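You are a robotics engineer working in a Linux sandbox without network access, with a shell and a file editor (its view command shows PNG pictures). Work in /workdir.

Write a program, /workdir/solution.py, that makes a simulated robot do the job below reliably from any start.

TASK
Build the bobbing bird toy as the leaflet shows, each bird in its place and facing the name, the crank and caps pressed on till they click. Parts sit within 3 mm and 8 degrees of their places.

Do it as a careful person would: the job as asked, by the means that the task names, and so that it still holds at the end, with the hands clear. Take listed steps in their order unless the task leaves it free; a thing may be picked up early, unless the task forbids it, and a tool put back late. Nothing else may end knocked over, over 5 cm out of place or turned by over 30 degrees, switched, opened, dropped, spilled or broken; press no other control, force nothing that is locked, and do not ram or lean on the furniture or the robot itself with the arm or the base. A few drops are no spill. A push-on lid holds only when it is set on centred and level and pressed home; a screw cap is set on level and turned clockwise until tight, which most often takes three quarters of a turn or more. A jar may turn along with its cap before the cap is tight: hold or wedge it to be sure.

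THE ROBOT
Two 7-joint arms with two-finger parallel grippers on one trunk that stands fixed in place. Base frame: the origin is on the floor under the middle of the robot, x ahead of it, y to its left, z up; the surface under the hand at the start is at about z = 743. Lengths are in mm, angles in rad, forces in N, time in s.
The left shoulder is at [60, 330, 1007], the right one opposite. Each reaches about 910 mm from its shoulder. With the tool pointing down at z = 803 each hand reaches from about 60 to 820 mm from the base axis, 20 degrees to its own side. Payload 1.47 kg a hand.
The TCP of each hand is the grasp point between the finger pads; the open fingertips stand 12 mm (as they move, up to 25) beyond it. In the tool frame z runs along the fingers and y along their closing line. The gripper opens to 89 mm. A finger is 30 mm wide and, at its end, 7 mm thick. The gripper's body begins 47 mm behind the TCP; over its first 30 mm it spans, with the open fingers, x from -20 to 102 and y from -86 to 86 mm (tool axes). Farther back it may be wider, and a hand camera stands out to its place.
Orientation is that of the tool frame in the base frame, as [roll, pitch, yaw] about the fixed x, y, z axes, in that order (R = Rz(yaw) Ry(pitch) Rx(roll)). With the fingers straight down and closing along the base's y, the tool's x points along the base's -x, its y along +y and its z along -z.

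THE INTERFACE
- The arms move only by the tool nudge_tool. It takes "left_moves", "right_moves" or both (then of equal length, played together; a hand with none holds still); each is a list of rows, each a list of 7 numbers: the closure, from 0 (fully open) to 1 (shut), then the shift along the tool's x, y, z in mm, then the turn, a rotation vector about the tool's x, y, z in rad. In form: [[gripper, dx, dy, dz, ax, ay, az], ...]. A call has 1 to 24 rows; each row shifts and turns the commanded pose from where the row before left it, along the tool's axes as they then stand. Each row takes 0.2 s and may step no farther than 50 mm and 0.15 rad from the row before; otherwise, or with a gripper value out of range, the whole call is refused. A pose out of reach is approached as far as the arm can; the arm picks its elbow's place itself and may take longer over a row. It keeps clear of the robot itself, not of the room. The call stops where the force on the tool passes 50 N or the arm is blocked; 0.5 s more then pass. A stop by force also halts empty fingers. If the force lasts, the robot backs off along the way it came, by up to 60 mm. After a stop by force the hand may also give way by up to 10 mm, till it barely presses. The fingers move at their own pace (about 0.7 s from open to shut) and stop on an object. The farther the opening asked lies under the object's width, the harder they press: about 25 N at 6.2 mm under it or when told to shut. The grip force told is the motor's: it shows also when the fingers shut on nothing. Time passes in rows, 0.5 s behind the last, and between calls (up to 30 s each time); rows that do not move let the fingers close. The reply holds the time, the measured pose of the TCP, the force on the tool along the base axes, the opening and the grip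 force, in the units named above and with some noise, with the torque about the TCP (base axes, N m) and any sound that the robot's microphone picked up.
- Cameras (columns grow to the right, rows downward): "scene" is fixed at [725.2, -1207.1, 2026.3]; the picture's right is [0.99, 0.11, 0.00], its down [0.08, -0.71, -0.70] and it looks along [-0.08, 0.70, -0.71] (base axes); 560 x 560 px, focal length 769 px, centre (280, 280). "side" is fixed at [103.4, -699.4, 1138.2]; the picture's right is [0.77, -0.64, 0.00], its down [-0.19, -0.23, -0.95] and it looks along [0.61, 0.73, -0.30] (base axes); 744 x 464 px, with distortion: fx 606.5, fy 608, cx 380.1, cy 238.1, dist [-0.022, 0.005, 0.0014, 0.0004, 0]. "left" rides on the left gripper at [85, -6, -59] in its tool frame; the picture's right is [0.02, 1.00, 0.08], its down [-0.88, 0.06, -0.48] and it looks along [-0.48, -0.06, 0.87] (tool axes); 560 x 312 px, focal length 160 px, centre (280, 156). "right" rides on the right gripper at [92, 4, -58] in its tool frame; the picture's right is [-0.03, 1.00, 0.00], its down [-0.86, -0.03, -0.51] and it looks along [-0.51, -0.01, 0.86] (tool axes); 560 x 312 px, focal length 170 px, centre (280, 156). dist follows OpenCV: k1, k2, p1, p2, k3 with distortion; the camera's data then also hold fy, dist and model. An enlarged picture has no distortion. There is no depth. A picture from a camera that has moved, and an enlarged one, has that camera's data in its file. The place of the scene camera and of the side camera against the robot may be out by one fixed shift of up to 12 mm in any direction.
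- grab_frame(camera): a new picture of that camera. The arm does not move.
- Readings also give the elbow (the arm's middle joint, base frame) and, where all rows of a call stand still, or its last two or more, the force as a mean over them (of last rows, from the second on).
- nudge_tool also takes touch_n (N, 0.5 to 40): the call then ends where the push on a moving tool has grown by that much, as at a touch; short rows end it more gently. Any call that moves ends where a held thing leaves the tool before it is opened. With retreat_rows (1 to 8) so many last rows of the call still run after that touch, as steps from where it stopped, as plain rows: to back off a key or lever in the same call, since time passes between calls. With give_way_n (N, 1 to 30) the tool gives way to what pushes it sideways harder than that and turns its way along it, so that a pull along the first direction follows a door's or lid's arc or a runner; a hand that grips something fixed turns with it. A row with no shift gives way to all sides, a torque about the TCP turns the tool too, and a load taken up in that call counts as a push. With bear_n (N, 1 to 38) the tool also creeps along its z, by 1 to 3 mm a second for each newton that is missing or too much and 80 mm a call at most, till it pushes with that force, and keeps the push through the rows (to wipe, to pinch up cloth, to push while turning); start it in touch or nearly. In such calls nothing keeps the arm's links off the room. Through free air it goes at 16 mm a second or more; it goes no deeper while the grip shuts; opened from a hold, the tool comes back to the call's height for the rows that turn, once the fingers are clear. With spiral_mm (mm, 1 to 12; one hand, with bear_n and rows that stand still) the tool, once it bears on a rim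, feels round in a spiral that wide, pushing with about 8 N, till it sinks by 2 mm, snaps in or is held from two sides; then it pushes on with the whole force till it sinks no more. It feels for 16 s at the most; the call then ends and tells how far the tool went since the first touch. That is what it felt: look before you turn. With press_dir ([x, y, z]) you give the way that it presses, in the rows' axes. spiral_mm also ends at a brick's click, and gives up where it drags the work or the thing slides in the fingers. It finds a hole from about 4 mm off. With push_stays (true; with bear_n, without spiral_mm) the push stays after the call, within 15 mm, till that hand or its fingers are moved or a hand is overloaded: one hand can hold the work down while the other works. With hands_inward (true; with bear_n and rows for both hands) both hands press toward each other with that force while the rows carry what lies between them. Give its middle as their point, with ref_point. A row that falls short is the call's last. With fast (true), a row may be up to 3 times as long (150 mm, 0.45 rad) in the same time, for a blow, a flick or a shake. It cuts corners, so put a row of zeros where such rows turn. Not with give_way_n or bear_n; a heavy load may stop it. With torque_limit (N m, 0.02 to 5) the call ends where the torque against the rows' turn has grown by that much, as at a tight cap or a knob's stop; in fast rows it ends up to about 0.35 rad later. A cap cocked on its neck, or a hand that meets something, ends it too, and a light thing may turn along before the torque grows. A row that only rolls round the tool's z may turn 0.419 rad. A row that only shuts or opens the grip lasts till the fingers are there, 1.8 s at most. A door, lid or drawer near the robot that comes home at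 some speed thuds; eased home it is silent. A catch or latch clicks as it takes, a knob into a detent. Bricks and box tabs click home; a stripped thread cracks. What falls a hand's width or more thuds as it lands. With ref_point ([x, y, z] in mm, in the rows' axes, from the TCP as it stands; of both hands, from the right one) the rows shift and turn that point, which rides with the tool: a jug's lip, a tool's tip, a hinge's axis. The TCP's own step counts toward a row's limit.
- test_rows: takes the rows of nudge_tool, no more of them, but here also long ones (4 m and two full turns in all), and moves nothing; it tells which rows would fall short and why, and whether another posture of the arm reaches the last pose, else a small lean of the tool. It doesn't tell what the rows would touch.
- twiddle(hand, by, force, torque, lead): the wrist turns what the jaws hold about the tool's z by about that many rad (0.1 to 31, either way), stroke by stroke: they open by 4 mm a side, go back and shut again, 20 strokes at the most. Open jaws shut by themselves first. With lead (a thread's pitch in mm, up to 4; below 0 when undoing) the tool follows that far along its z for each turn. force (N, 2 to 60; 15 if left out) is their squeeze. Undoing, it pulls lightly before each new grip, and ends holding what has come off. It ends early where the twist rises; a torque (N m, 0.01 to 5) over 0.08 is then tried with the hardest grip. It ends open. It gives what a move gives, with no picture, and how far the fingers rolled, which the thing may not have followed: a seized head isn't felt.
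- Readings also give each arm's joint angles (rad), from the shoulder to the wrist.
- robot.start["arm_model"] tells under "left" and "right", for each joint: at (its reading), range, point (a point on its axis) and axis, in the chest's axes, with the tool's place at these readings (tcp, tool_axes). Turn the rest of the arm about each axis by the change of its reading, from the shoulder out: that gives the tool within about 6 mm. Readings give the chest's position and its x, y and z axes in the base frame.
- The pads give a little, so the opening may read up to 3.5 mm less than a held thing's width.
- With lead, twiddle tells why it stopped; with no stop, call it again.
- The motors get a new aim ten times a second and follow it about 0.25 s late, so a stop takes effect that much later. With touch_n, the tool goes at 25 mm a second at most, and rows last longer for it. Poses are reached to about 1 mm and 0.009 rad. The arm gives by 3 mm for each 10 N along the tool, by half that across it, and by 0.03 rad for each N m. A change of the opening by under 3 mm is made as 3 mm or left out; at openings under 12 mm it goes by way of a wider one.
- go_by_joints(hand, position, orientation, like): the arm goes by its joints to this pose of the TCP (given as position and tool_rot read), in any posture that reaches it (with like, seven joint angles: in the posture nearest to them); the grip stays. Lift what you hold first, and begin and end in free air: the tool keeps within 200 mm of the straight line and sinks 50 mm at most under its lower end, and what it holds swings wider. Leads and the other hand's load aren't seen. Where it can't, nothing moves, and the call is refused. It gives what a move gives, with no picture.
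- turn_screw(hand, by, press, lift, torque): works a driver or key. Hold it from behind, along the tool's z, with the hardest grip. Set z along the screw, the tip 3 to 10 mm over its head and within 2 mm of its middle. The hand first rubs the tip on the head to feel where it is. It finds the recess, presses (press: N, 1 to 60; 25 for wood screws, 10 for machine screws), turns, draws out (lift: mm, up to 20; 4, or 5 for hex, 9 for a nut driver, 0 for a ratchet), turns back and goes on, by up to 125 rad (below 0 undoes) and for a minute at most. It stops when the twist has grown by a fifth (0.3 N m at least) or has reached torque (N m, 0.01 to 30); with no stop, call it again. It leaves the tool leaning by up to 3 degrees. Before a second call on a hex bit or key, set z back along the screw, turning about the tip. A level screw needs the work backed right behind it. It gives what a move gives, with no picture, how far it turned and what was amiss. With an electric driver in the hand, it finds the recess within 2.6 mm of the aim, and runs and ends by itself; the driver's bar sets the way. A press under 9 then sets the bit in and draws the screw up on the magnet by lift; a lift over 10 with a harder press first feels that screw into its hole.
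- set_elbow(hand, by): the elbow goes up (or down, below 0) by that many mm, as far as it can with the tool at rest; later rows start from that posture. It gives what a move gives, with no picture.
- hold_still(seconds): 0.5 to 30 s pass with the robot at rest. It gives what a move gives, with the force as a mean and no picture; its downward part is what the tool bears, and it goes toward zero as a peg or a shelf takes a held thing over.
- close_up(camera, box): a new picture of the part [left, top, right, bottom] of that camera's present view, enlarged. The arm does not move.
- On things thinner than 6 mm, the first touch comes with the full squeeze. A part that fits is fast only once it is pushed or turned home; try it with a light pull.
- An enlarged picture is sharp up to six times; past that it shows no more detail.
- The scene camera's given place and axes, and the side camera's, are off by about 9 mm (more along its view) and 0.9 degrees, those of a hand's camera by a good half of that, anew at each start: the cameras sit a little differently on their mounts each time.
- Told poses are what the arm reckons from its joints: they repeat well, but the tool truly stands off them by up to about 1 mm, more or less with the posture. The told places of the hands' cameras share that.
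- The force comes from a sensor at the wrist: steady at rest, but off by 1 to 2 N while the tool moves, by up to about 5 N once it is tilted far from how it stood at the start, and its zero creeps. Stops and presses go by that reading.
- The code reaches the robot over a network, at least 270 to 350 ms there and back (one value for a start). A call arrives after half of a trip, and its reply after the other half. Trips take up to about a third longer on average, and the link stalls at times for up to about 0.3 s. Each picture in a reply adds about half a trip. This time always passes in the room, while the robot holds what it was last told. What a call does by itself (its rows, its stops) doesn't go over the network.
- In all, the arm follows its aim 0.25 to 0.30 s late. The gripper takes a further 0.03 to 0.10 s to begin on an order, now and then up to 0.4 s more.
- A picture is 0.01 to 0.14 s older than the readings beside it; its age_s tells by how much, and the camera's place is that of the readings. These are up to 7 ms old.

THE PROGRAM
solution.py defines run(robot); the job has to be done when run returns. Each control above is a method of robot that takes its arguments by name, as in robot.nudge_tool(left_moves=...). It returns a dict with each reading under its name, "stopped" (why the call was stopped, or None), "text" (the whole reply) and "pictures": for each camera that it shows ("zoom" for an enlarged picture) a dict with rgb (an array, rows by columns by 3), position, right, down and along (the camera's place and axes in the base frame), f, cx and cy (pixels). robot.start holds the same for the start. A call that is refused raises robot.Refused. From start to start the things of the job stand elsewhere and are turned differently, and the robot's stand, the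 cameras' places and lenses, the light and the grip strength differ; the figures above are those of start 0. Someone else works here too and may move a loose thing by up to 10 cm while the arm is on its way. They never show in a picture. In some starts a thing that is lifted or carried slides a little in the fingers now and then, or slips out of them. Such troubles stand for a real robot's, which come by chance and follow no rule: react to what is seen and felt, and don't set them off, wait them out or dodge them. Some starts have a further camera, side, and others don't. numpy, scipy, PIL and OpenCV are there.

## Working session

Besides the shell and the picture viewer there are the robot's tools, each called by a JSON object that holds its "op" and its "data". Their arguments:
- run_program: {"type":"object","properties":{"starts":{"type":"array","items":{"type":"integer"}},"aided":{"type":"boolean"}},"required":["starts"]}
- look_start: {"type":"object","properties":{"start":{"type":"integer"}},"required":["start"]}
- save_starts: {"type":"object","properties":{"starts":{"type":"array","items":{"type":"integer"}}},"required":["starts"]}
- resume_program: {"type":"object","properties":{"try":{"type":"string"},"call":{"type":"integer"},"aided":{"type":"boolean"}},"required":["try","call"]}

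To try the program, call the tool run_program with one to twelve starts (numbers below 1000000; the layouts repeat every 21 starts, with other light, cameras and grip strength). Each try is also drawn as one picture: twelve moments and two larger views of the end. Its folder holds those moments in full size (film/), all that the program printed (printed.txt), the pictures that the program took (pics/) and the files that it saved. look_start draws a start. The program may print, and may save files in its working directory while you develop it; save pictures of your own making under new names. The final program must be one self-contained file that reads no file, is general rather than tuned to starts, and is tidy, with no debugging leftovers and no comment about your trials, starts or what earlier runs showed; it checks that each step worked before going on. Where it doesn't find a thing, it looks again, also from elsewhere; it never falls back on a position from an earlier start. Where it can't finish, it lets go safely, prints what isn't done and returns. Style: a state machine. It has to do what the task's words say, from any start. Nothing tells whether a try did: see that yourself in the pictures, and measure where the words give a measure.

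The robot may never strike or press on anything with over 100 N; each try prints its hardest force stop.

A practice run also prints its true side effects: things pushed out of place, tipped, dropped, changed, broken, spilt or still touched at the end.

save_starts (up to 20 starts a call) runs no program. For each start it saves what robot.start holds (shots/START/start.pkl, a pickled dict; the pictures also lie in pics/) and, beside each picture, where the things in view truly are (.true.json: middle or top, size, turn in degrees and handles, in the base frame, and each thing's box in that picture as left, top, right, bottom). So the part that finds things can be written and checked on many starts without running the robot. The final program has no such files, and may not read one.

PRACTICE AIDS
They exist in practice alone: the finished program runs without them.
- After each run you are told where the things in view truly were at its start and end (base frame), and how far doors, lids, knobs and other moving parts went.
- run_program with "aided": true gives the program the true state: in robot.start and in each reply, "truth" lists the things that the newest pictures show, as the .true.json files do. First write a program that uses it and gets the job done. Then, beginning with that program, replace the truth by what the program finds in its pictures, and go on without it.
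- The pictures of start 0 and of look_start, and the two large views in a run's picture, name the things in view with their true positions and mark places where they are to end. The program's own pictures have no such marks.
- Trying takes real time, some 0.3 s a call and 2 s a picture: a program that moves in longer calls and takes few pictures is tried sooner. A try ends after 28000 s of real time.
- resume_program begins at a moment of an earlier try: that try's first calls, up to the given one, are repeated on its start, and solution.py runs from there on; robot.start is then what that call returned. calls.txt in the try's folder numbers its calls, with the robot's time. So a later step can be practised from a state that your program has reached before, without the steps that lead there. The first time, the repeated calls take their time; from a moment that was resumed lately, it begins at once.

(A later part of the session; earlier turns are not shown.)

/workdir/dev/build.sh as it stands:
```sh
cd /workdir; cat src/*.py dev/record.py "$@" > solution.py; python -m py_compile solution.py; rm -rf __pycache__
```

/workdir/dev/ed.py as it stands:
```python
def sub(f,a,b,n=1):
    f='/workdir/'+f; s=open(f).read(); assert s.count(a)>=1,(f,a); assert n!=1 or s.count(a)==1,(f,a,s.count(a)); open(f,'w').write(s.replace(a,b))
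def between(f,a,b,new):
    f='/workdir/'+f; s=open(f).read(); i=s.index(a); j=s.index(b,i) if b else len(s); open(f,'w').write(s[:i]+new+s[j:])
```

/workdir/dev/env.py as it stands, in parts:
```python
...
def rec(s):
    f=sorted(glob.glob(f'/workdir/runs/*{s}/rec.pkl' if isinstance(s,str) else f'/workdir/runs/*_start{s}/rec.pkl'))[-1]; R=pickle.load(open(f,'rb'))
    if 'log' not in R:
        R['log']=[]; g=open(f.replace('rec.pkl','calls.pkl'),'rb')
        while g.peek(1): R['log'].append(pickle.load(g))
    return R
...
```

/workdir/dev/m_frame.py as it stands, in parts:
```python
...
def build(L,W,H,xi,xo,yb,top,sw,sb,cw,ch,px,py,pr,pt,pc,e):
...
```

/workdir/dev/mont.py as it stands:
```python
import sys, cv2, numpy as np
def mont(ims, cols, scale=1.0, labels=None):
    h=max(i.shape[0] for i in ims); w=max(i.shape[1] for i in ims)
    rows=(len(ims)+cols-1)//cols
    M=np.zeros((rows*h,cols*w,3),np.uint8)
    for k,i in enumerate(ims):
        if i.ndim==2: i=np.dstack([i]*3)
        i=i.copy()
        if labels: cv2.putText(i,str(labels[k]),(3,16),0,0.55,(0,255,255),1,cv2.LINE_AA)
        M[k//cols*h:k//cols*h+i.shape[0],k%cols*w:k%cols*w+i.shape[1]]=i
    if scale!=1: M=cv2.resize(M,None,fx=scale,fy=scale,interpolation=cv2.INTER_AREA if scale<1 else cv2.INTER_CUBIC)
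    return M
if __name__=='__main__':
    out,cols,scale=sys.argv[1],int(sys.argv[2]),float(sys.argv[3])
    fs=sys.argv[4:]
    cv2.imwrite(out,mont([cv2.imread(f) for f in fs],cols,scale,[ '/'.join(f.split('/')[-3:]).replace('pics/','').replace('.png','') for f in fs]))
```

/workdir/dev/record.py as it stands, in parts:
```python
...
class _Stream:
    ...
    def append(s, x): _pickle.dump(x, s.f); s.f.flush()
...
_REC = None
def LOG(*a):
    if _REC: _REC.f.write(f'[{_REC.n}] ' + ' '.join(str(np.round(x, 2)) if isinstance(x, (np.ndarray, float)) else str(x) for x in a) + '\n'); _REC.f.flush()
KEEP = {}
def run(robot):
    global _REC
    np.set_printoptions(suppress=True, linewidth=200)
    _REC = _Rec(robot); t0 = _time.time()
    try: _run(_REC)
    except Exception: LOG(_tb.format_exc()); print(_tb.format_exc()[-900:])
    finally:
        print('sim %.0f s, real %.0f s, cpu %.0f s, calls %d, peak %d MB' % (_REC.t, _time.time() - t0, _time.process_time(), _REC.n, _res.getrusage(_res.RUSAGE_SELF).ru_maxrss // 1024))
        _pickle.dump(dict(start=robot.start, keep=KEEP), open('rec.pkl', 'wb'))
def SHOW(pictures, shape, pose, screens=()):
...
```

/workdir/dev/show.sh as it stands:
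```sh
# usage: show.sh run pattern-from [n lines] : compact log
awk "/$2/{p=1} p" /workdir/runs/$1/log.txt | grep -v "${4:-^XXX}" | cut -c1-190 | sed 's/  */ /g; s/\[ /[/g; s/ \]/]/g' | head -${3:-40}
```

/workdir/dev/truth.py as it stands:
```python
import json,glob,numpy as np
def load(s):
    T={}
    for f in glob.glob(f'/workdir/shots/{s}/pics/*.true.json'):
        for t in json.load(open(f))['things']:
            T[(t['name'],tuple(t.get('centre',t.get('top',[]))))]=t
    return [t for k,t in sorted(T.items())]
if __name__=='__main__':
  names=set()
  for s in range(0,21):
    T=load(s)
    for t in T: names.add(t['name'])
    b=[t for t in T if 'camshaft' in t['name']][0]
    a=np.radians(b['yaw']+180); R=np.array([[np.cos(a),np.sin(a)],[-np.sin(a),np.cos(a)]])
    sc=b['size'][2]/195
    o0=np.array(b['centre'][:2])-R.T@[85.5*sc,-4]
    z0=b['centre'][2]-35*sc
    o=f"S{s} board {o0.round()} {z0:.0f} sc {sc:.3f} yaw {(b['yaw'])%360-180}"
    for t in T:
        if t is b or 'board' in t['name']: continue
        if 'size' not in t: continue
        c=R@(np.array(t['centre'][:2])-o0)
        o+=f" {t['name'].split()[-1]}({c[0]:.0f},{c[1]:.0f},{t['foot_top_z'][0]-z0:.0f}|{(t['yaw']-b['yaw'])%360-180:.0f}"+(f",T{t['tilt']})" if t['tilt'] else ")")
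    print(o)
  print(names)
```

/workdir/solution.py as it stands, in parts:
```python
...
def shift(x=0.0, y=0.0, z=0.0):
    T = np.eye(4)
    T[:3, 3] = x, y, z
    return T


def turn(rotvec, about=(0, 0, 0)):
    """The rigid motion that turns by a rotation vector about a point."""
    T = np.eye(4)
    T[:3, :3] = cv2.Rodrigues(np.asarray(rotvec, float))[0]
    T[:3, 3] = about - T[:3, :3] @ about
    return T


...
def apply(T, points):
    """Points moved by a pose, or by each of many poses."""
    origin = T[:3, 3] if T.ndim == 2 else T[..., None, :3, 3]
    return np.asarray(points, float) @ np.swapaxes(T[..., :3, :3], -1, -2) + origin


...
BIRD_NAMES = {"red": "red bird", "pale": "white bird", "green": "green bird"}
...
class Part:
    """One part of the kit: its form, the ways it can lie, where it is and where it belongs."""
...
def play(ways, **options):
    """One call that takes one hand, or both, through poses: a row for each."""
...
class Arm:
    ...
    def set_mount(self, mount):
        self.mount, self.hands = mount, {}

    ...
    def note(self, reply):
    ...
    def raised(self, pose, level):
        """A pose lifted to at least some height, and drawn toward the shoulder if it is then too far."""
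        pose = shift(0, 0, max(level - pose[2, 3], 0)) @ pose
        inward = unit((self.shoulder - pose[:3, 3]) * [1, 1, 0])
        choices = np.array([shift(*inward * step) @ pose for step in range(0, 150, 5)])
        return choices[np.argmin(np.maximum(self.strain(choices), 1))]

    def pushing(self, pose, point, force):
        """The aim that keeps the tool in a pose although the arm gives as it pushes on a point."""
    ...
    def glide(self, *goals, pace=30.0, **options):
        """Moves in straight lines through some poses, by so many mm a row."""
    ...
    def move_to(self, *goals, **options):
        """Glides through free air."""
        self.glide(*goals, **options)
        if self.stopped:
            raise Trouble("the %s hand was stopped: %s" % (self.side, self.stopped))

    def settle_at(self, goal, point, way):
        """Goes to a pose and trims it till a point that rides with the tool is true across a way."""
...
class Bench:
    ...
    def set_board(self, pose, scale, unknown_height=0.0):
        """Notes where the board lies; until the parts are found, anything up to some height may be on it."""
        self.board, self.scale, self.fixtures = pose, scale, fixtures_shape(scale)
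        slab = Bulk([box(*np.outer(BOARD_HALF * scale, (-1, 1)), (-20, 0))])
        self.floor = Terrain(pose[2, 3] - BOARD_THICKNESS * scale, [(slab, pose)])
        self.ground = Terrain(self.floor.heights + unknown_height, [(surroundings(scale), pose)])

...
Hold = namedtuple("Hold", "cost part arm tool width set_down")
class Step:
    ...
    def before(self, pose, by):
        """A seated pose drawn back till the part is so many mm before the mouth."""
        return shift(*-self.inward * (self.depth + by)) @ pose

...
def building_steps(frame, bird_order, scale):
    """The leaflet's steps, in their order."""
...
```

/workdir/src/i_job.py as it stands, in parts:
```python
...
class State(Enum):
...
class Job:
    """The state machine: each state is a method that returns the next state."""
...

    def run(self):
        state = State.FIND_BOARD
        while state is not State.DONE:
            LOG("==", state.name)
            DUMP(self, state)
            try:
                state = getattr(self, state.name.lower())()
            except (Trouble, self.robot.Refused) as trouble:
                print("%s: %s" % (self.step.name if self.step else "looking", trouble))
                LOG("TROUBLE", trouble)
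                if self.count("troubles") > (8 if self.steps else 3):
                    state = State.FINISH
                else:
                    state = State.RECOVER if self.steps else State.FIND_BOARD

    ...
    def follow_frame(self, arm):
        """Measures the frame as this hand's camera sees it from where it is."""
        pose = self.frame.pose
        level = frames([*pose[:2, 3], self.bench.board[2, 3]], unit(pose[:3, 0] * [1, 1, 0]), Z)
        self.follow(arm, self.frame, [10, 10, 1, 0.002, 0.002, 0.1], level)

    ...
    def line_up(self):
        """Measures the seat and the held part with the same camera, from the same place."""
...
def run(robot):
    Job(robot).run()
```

```bash
cd /workdir && ls runs/012_start26 | grep -v '^s[0-9]' ; sed -n '140,146p' runs/012_start26/calls.txt | cut -c1-200; cat runs/012_start26/printed.txt | tail -5; python - <<'E'
exec(open('dev/env.py').read())
R=rec('012_start26')
print(R['log'][143][2]['stopped']); print(R['log'][143][2]['text'][:1500])
E
```

```text
calls.pkl
calls.txt
film
film.png
log.txt
pics
printed.txt
rec.pkl
solution.py
140 267.1 s close_up
141 267.6 s close_up
142 268.3 s close_up
143 269.8 s nudge_tool
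144 271.8 s nudge_tool
145 273.7 s nudge_tool
146 274.0 s close_up
The toy is built.
sim 672 s, real 922 s, cpu 82 s, calls 388, peak 283 MB
stopped in row 6 (left hand): the force on the tool changed by as much as was asked; the commanded pose now lies on the row's line, as far along as the tool got
time_s: 271.8
left_position: [618.4, -8.1, 876.7]
left_tool_rot: [3.136, 0.003, 1.963]
left_ft_force: [-1.0, 0.9, -0.6]
left_ft_torque: [-0.08, 0.0, 0.0]
left_finger_gap: 18.0
left_grasp_force: 28.4
left_joint angles: [0.553, 0.714, -0.012, 1.283, 0.007, 1.14, 2.506]
left_elbow: [257.0, 209.0, 1194.1]
right_position: [429.8, -357.9, 1050.9]
right_tool_rot: [3.141, 0.3, -2.356]
right_ft_force: [0.4, 0.5, -0.4]
right_ft_torque: [-0.06, 0.05, 0.0]
right_finger_gap: 65.5
right_grasp_force: 0.0
right_joint angles: [-0.257, -0.511, 0.03, 2.337, 0.291, 1.169, 2.032]
right_elbow: [-34.0, -303.9, 1288.1]
left joints allow a turn about the tool's z of: [5.934, -0.698]
chest position: [0.0, -0.1, 1006.9]
chest axes: [[1.0, 0.0, 0.0], [0.0, 1.0, 0.0], [0.0, 0.0, 1.0]]
stopped in row 6 (left hand): the force on the tool changed by as much as was asked; the commanded pose now lies on the row's line, as far along as the tool got
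```

```bash
cd /workdir && cat > dev/mkresume.py <<'E'
"""usage: mkresume.py RUN CALL STATE [extra.py]: builds solution.py that goes on from a dumped state."""
import sys,base64,zlib,subprocess
exec(open('/workdir/dev/env.py').read())
R=rec(sys.argv[1]); n=int(sys.argv[2]); state=sys.argv[3]
key=[k for k in R['keep'] if k[0]<=n and state==k[1]][-1]; print(key)
st=dict(R['start']); st['pictures']={k:dict(v,rgb=np.zeros_like(np.asarray(v['rgb'],np.uint8))) for k,v in st['pictures'].items() if k in('left','right')}
blob=base64.b64encode(zlib.compress(pickle.dumps((st,R['keep'][key])))).decode()
code='''
import base64 as _b64, zlib as _zl
_ST, _K = _pickle.loads(_zl.decompress(_b64.b64decode("%s")))
def _resumed(robot):
    now = robot.start; robot.start = _ST; K = _K
    job = Job(robot); b = job.bench; b.set_board(K['board'], K['scale']); b.parts = []
    for kind, paint, pose, ih in K['parts']:
        p = Part(kind, b.scale, paint); p.pose, p.in_hand = pose, ih; b.parts.append(p)
    job.frame = b.parts[0]; P = lambda i: None if i is None else b.parts[i]
    for a, (m, tm, tint, cl, load, *_) in zip(b.arms, K['arms']):
        a.set_mount(m); a.mat_tint = tint; a.closure = cl; a.load = P(load); a.note(now); a.aim = a.pose
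    names = {v: k for k, v in BIRD_NAMES.items()}
    job.steps = building_steps(job.frame, [names[s[0]] for s in K['steps'][-3:]], b.scale)
    for s, (_, i, l) in zip(job.steps, K['steps']): s.part = P(i); s.loose = l
    job.step = None if K['step'] is None else job.steps[K['step']]
    if K['hold']:
        h = K['hold']; job.hold = Hold(h[0], P(h[1]), b.arms[h[2]], *h[3:]); job.lookout = job.hold.arm.pose
    job.goal = K['goal']
    return job
def _run(robot): _resumed(robot).run(State.%s)
'''%(blob,state)
os.makedirs('/tmp/x',exist_ok=True); open('/tmp/x/resume.py','w').write(code)
subprocess.run(['sh','/workdir/dev/build.sh','/tmp/x/resume.py',*sys.argv[4:]])
E
python - <<'E'
exec(open('/workdir/dev/ed.py').read())
sub('src/i_job.py','''    def run(self):
        state = State.FIND_BOARD
''','''    def run(self, state=State.FIND_BOARD):
''')
sub('dev/record.py',"_pickle.dump(dict(start=robot.start, keep=KEEP)","_pickle.dump(dict(start=_REC.start, keep=KEEP)")
E
cat > /tmp/x/exp1.py <<'E'
def _run(robot):
    job = _resumed(robot)
    arm, part, step = job.hold.arm, job.hold.part, job.step
    for off, how in [(o, h) for o in ((1.0, 0), (0, -1.6), (-1.6, 1.6)) for h in ('own', 'own2', 'spiral')]:
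        job.line_up(); inward = step.inward
        goal = shift(*off) @ job.goal
        outside = step.before(goal, step.standoff); above = arm.raised(outside, job.lookout[2, 3])
        arm.move_to(above, outside, pace=10)
        arm.settle_at(step.before(goal, 3), step.mouth - 3 * inward, inward)
        arm.glide(shift(*inward * (step.depth + 2)) @ arm.aim, pace=2.5, touch_n=5)
        sh = lambda: (job.goal - arm.pose)[:3, 3]
        s0 = sh()
        if how == 'spiral':
            play({arm: [arm.aim] * 2}, bear_n=8, spiral_mm=4, press_dir=(inward @ arm.aim[:3, :3]).tolist())
            LOG('X text', arm.stopped)
            arm.aim = arm.pose
            s1 = sh()
            play({arm: [arm.aim] * 2}); arm.aim = arm.pose
        else:
            rad, force = (2.5, 5) if how == 'own' else (4, 4)
            base = arm.pushing(arm.aim, step.mouth, force * inward); way = []
            for k in range(1, 25):
                r = rad * np.clip(min((k - 1) / 14, (24 - k) / 3), 0, 1)
                way.append(shift(*apply(turn(inward * k * 0.9), r * job.frame.pose[:3, 1])) @ turn(inward * 0.02 * r * np.sin(1.6 * k), step.mouth) @ base)
            play({arm: way})
            s1 = sh()
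            arm.glide(shift(*inward * (sh() @ inward)) @ arm.aim, pace=2.5, touch_n=5)
        s2 = sh(); f0 = job.frame.pose
        up = shift(*-inward * (step.depth + 10 - s2 @ inward)) @ arm.aim
        arm.move_to(up, pace=4); arm.move_to(above, job.lookout, pace=8)
        job.follow_frame(arm)
        print(off, how, s0.round(1), s1.round(1), s2.round(1), 'frame', (job.frame.pose - f0)[:3, 3].round(1), 'clicks', arm.clicks)
E
python dev/mkresume.py 012_start26 139 LINE_UP /tmp/x/exp1.py
```

```text
(139, 'LINE_UP')
```

{"op": "resume_program", "data": {"try": "012_start26", "call": 139}}

```text
start 26: the program ran to its end; ended at 451 s after 113 calls; force stops 0; side effects: bt acorn0 is still touched; picture: runs/013_start26/film.png
truly, at the start (base frame, mm): toy frame middle [588.0, -88.0, 802.0], turned -97.0 degrees; camshaft middle [721.0, -81.0, 776.0], turned 179.0 degrees; guide deck middle [482.0, 144.0, 760.0], turned -78.0 degrees; push rod middle [691.0, 223.0, 781.0], turned -164.0 degrees; whittled bird middle [769.0, -318.0, 776.0], turned -164.0 degrees; push rod middle [711.0, 168.0, 781.0], turned 95.0 degrees; whittled bird middle [651.0, -382.0, 776.0], turned -42.0 degrees; push rod middle [710.0, 118.0, 781.0], turned 89.0 degrees; whittled bird middle [653.0, -265.0, 776.0], turned 54.0 degrees; acorn cap middle [650.0, 226.0, 761.0], turned -28.0 degrees; acorn cap middle [785.0, -11.0, 761.0], turned 157.0 degrees; crank disc middle [555.0, -287.0, 771.0], turned -1.0 degrees; bobbing bird toy project board middle [631.0, -75.0, 758.0], turned -91.0 degrees
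truly, at the end (base frame, mm): toy frame middle [608.0, -92.0, 802.0], turned -81.0 degrees; camshaft middle [608.0, -95.0, 798.0], turned -171.0 degrees; guide deck middle [608.0, -92.0, 832.0], turned -81.0 degrees; push rod middle [691.0, 223.0, 781.0], turned -164.0 degrees; whittled bird middle [769.0, -318.0, 776.0], turned -164.0 degrees; push rod middle [711.0, 168.0, 781.0], turned 95.0 degrees; whittled bird middle [651.0, -382.0, 776.0], turned -42.0 degrees; push rod middle [710.0, 118.0, 781.0], turned 89.0 degrees; whittled bird middle [653.0, -265.0, 776.0], turned 54.0 degrees; acorn cap middle [617.0, -10.0, 883.0], turned -65.0 degrees; acorn cap middle [785.0, -11.0, 761.0], turned 157.0 degrees; crank disc middle [625.0, -202.0, 797.0], turned -171.0 degrees; bobbing bird toy project board middle [631.0, -75.0, 758.0], turned -91.0 degrees; leaflet middle [911.0, -65.0, 872.0], turned -91.0 degrees; duster middle [544.0, -515.0, 759.0], its own corners [[631.0, -520.0, 740.0], [517.0, -579.0, 740.0], [547.0, -467.0, 740.0], [609.0, -504.0, 776.0]], 18% lying open
(1.0, 0) own [-0.3  0.5 -8.7] [-0.2 -0.7 -4.3] [-0.5 -0.7 -1.5] frame [ 0.4  1.2 -0.4] clicks 0
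(1.0, 0) own2 [-0.9  0.7 -9.5] [ 0.4  0.4 -6.3] [ 0.   0.3 -0.7] frame [-1.1  0.5  0.2] clicks 0
(1.0, 0) spiral [-0.7  0.3 -9.4] [-2.  -1.1 -0.9] [-2.  -1.  -0.9] frame [ 1.3  1.3 -0.1] clicks 0
(0, -1.6) own [-0.7  1.4 -9.6] [ 0.4  1.1 -5.7] [ 0.2  0.8 -0.9] frame [-0.7 -0.5  0.2] clicks 0
(0, -1.6) own2 [-0.6  1.4 -9.8] [ 0.3  1.1 -6.8] [ 0.1  0.6 -0.8] frame [-0.8 -0.5 -0.2] clicks 0
(0, -1.6) spiral [-0.2  1.1 -9.6] [ 0.8  0.9 -3.3] [ 0.8  0.9 -3.6] frame [-0.3  0.2  0.1] clicks 0
(-1.6, 1.6) own [ 0.7 -0.8 -1.3] [ 0.4 -3.3 -1.2] [ 0.3 -3.3 -1.1] frame [ 4.6  1.6 -0.1] clicks 0
(-1.6, 1.6) own2 [ 1.3 -0.5 -1.4] [ 0.4 -4.4 -1.3] [ 0.4 -4.4 -1.2] frame [6.8 1.6 0.3] clicks 0
Traceback (most recent call last):
  File "solution.py", line 2163, in run
    try: _run(_REC)
         ~~~~^^^^^^
  File "solution.py", line 2235, in _run
    job.follow_frame(arm)
    ~~~~~~~~~~~~~~~~^^^^^
  File "solution.py", line 1786, in follow_frame
    self.follow(arm, self.frame, [10, 10, 1, 0.002, 0.002, 0.1], level)
    ~~~~~~~~~~~^^^^^^^^^^^^^^^^^^^^^^^^^^^^^^^^^^^^^^^^^^^^^^^^^^^^^^^^
  File "solution.py", line 1780, in follow
    raise Trouble("the %s isn't where it should be" % part.name)
<run_path>.Trouble: the frame isn't where it should be

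sim 451 s, real 388 s, cpu 4 s, calls 113, peak 168 MB
```

```bash
cd /workdir && sh dev/show.sh 012_start0 '^\[42[5-9]\]' 50 'settle'; ls runs/012_start0/s4[3-5]*; python dev/mont.py /tmp/x/m.jpg 3 0.6 $(ls runs/012_start0/s4[3-5]* | head -9)
```

```text
[428] refit rod 0.95 [1.34 0.09 0.] [0. 0. -0.81]
[428] == GRASP
 [429] 829s nudge l [732.0, 169.1, 815.3] F[0.5, 0.2, -0.9] gap 19.2 {'touch_n': 5} 
[429] grasp [0.42 0.76 -0.63]
 [430] 831s nudge l [732.2, 169.3, 815.5] F[0.4, 0.2, -0.8] gap 9.7 
 [431] 833s nudge l [732.3, 169.5, 886.4] F[0.3, 0.2, -0.9] gap 9.7 
[432] in hand rod 0.92 0.12 [0.36 -0.04 0.56] [-0.09 0.34 0.33]
[432] == CARRY
[432] vantage [0. 0. 0.]
 [433] 836s nudge l [731.6, 169.4, 926.0] F[0.5, 0.3, -1.4] gap 9.7 
434 go_by_joints REFUSED it found no way there; nothing moved
435 go_by_joints REFUSED it found no way there; nothing moved
 [436] 838s go_by l [720.8, 98.2, 908.0] F[0.4, 0.2, -0.9] gap 9.7 
 [437] 841s go_by l [707.0, 20.7, 904.8] F[0.6, 0.2, -0.3] gap 9.7 
438 go_by_joints REFUSED it found no way there; nothing moved
 [439] 843s go_by l [682.1, -69.4, 911.6] F[0.6, 0.2, -0.3] gap 9.7 
 [440] 846s go_by l [638.0, -168.4, 926.7] F[0.2, -0.1, -0.3] gap 9.7 
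 [441] 847s nudge l [638.2, -168.2, 921.5] F[0.5, 0.2, -0.5] gap 9.7 {'touch_n': 10} 
[441] == LINE_UP
[442] in hand rod 0.82 0.12 [0.14 0.06 0.02] [-0.16 0.49 -0.64]
[443] refit frame 0.92 [0.3 0.49 0.25] [0.1 0.12 -0.]
[444] refit deck 0.91 [0.17 -0.02 -0.15] [0.07 -0.03 0.07]
[444] host [0.36 -0.1 -0.24]
[444] == INSERT
 [445] 850s nudge l [639.2, -167.9, 903.8] F[0.7, 0.3, -0.1] gap 9.7 
 [446] 851s nudge l [639.1, -168.0, 904.2] F[0.6, 0.2, -0.3] gap 9.7 
 [447] 853s nudge l [638.6, -167.9, 900.9] F[0.6, 0.0, -0.9] gap 9.7 {'touch_n': 6} {'stopped': 'stopped in row 5 (left hand): the force on the tool changed by as much as was asked; the c',
[447] short rod 23.31 [-0.35 -0.1 23.32] MISS 0 left tool [-11.68 -0.38 -20.19] base [-0.3 -0.35 23.33] x [-0.85 0.14 -0.51] F [0.6 0. -0.9]
 [448] 855s nudge l [637.6, -168.1, 921.6] F[0.5, -0.2, -0.7] gap 9.7 
[448] == LINE_UP
[449] in hand rod 0.85 0.12 [-0.02 0.03 -0.05] [-0.04 -0.47 -0.08]
[450] refit frame 0.93 [-0.02 0.02 0.03] [-0.02 -0. -0.02]
[451] refit deck 0.91 [0.07 -0.01 -0.13] [0.02 -0.03 0.03]
[451] host [0.45 -0.12 -0.39]
[451] == INSERT
 [452] 858s nudge l [639.6, -167.8, 904.4] F[0.7, -0.3, -0.4] gap 9.7 
 [453] 860s nudge l [639.2, -168.1, 900.9] F[0.0, 0.2, -0.3] gap 9.7 {'touch_n': 6} {'stopped': 'stopped in row 5 (left hand): the force on the tool changed by as much as was asked; the c',
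[453] short rod 23.41 [-0.5 -0.68 23.42] MISS 1 left tool [-11.8 -0.09 -20.21] base [0.03 -0.1 23.41] x [-0.85 0.14 -0.5] F [0. 0.2 -0.3]
 [454] 862s nudge l [638.1, -168.3, 921.5] F[0.6, 0.2, -0.5] gap 9.7 
[454] == LINE_UP
[455] in hand rod 0.82 0.12 [0.09 -0.06 -0.09] [-0.03 0.69 -0.11]
[456] refit frame 0.91 [0.01 -0.09 -0.09] [-0.01 0.05 -0.01]
[457] refit deck 0.91 [0.22 -0.12 -0.19] [0.03 -0.03 -0.05]
[457] host [0.63 -0.24 -0.61]
[457] == INSERT
 [458] 865s nudge l [639.3, -169.4, 904.0] F[0.4, -0.2, -0.5] gap 9.7 
 [459] 866s nudge l [639.3, -168.2, 904.0] F[0.8, -0.2, -0.4] gap 9.7 
 [460] 868s nudge l [639.4, -168.7, 901.4] F[0.1, 0.0, -0.1] gap 9.7 {'touch_n': 6} {'stopped': 'stopped in row 5 (left hand): the force on the tool changed by as much as was asked; the c',
[460] short rod 24.32 [0.3 0.19 24.32] MISS 2 left tool [-12.59 -0.94 -20.81] base [0. -0.96 24.32] x [-0.85 0.14 -0.51] F [0.1 0. -0.1]
 [461] 870s nudge l [638.4, -168.6, 921.9] F[0.4, 0.0, -0.5] gap 9.7 
runs/012_start0/s432_164.jpg
runs/012_start0/s442_165.jpg
runs/012_start0/s443_166.jpg
runs/012_start0/s444_167.jpg
runs/012_start0/s449_168.jpg
runs/012_start0/s450_169.jpg
runs/012_start0/s451_170.jpg
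runs/012_start0/s455_171.jpg
runs/012_start0/s456_172.jpg
runs/012_start0/s457_173.jpg
```

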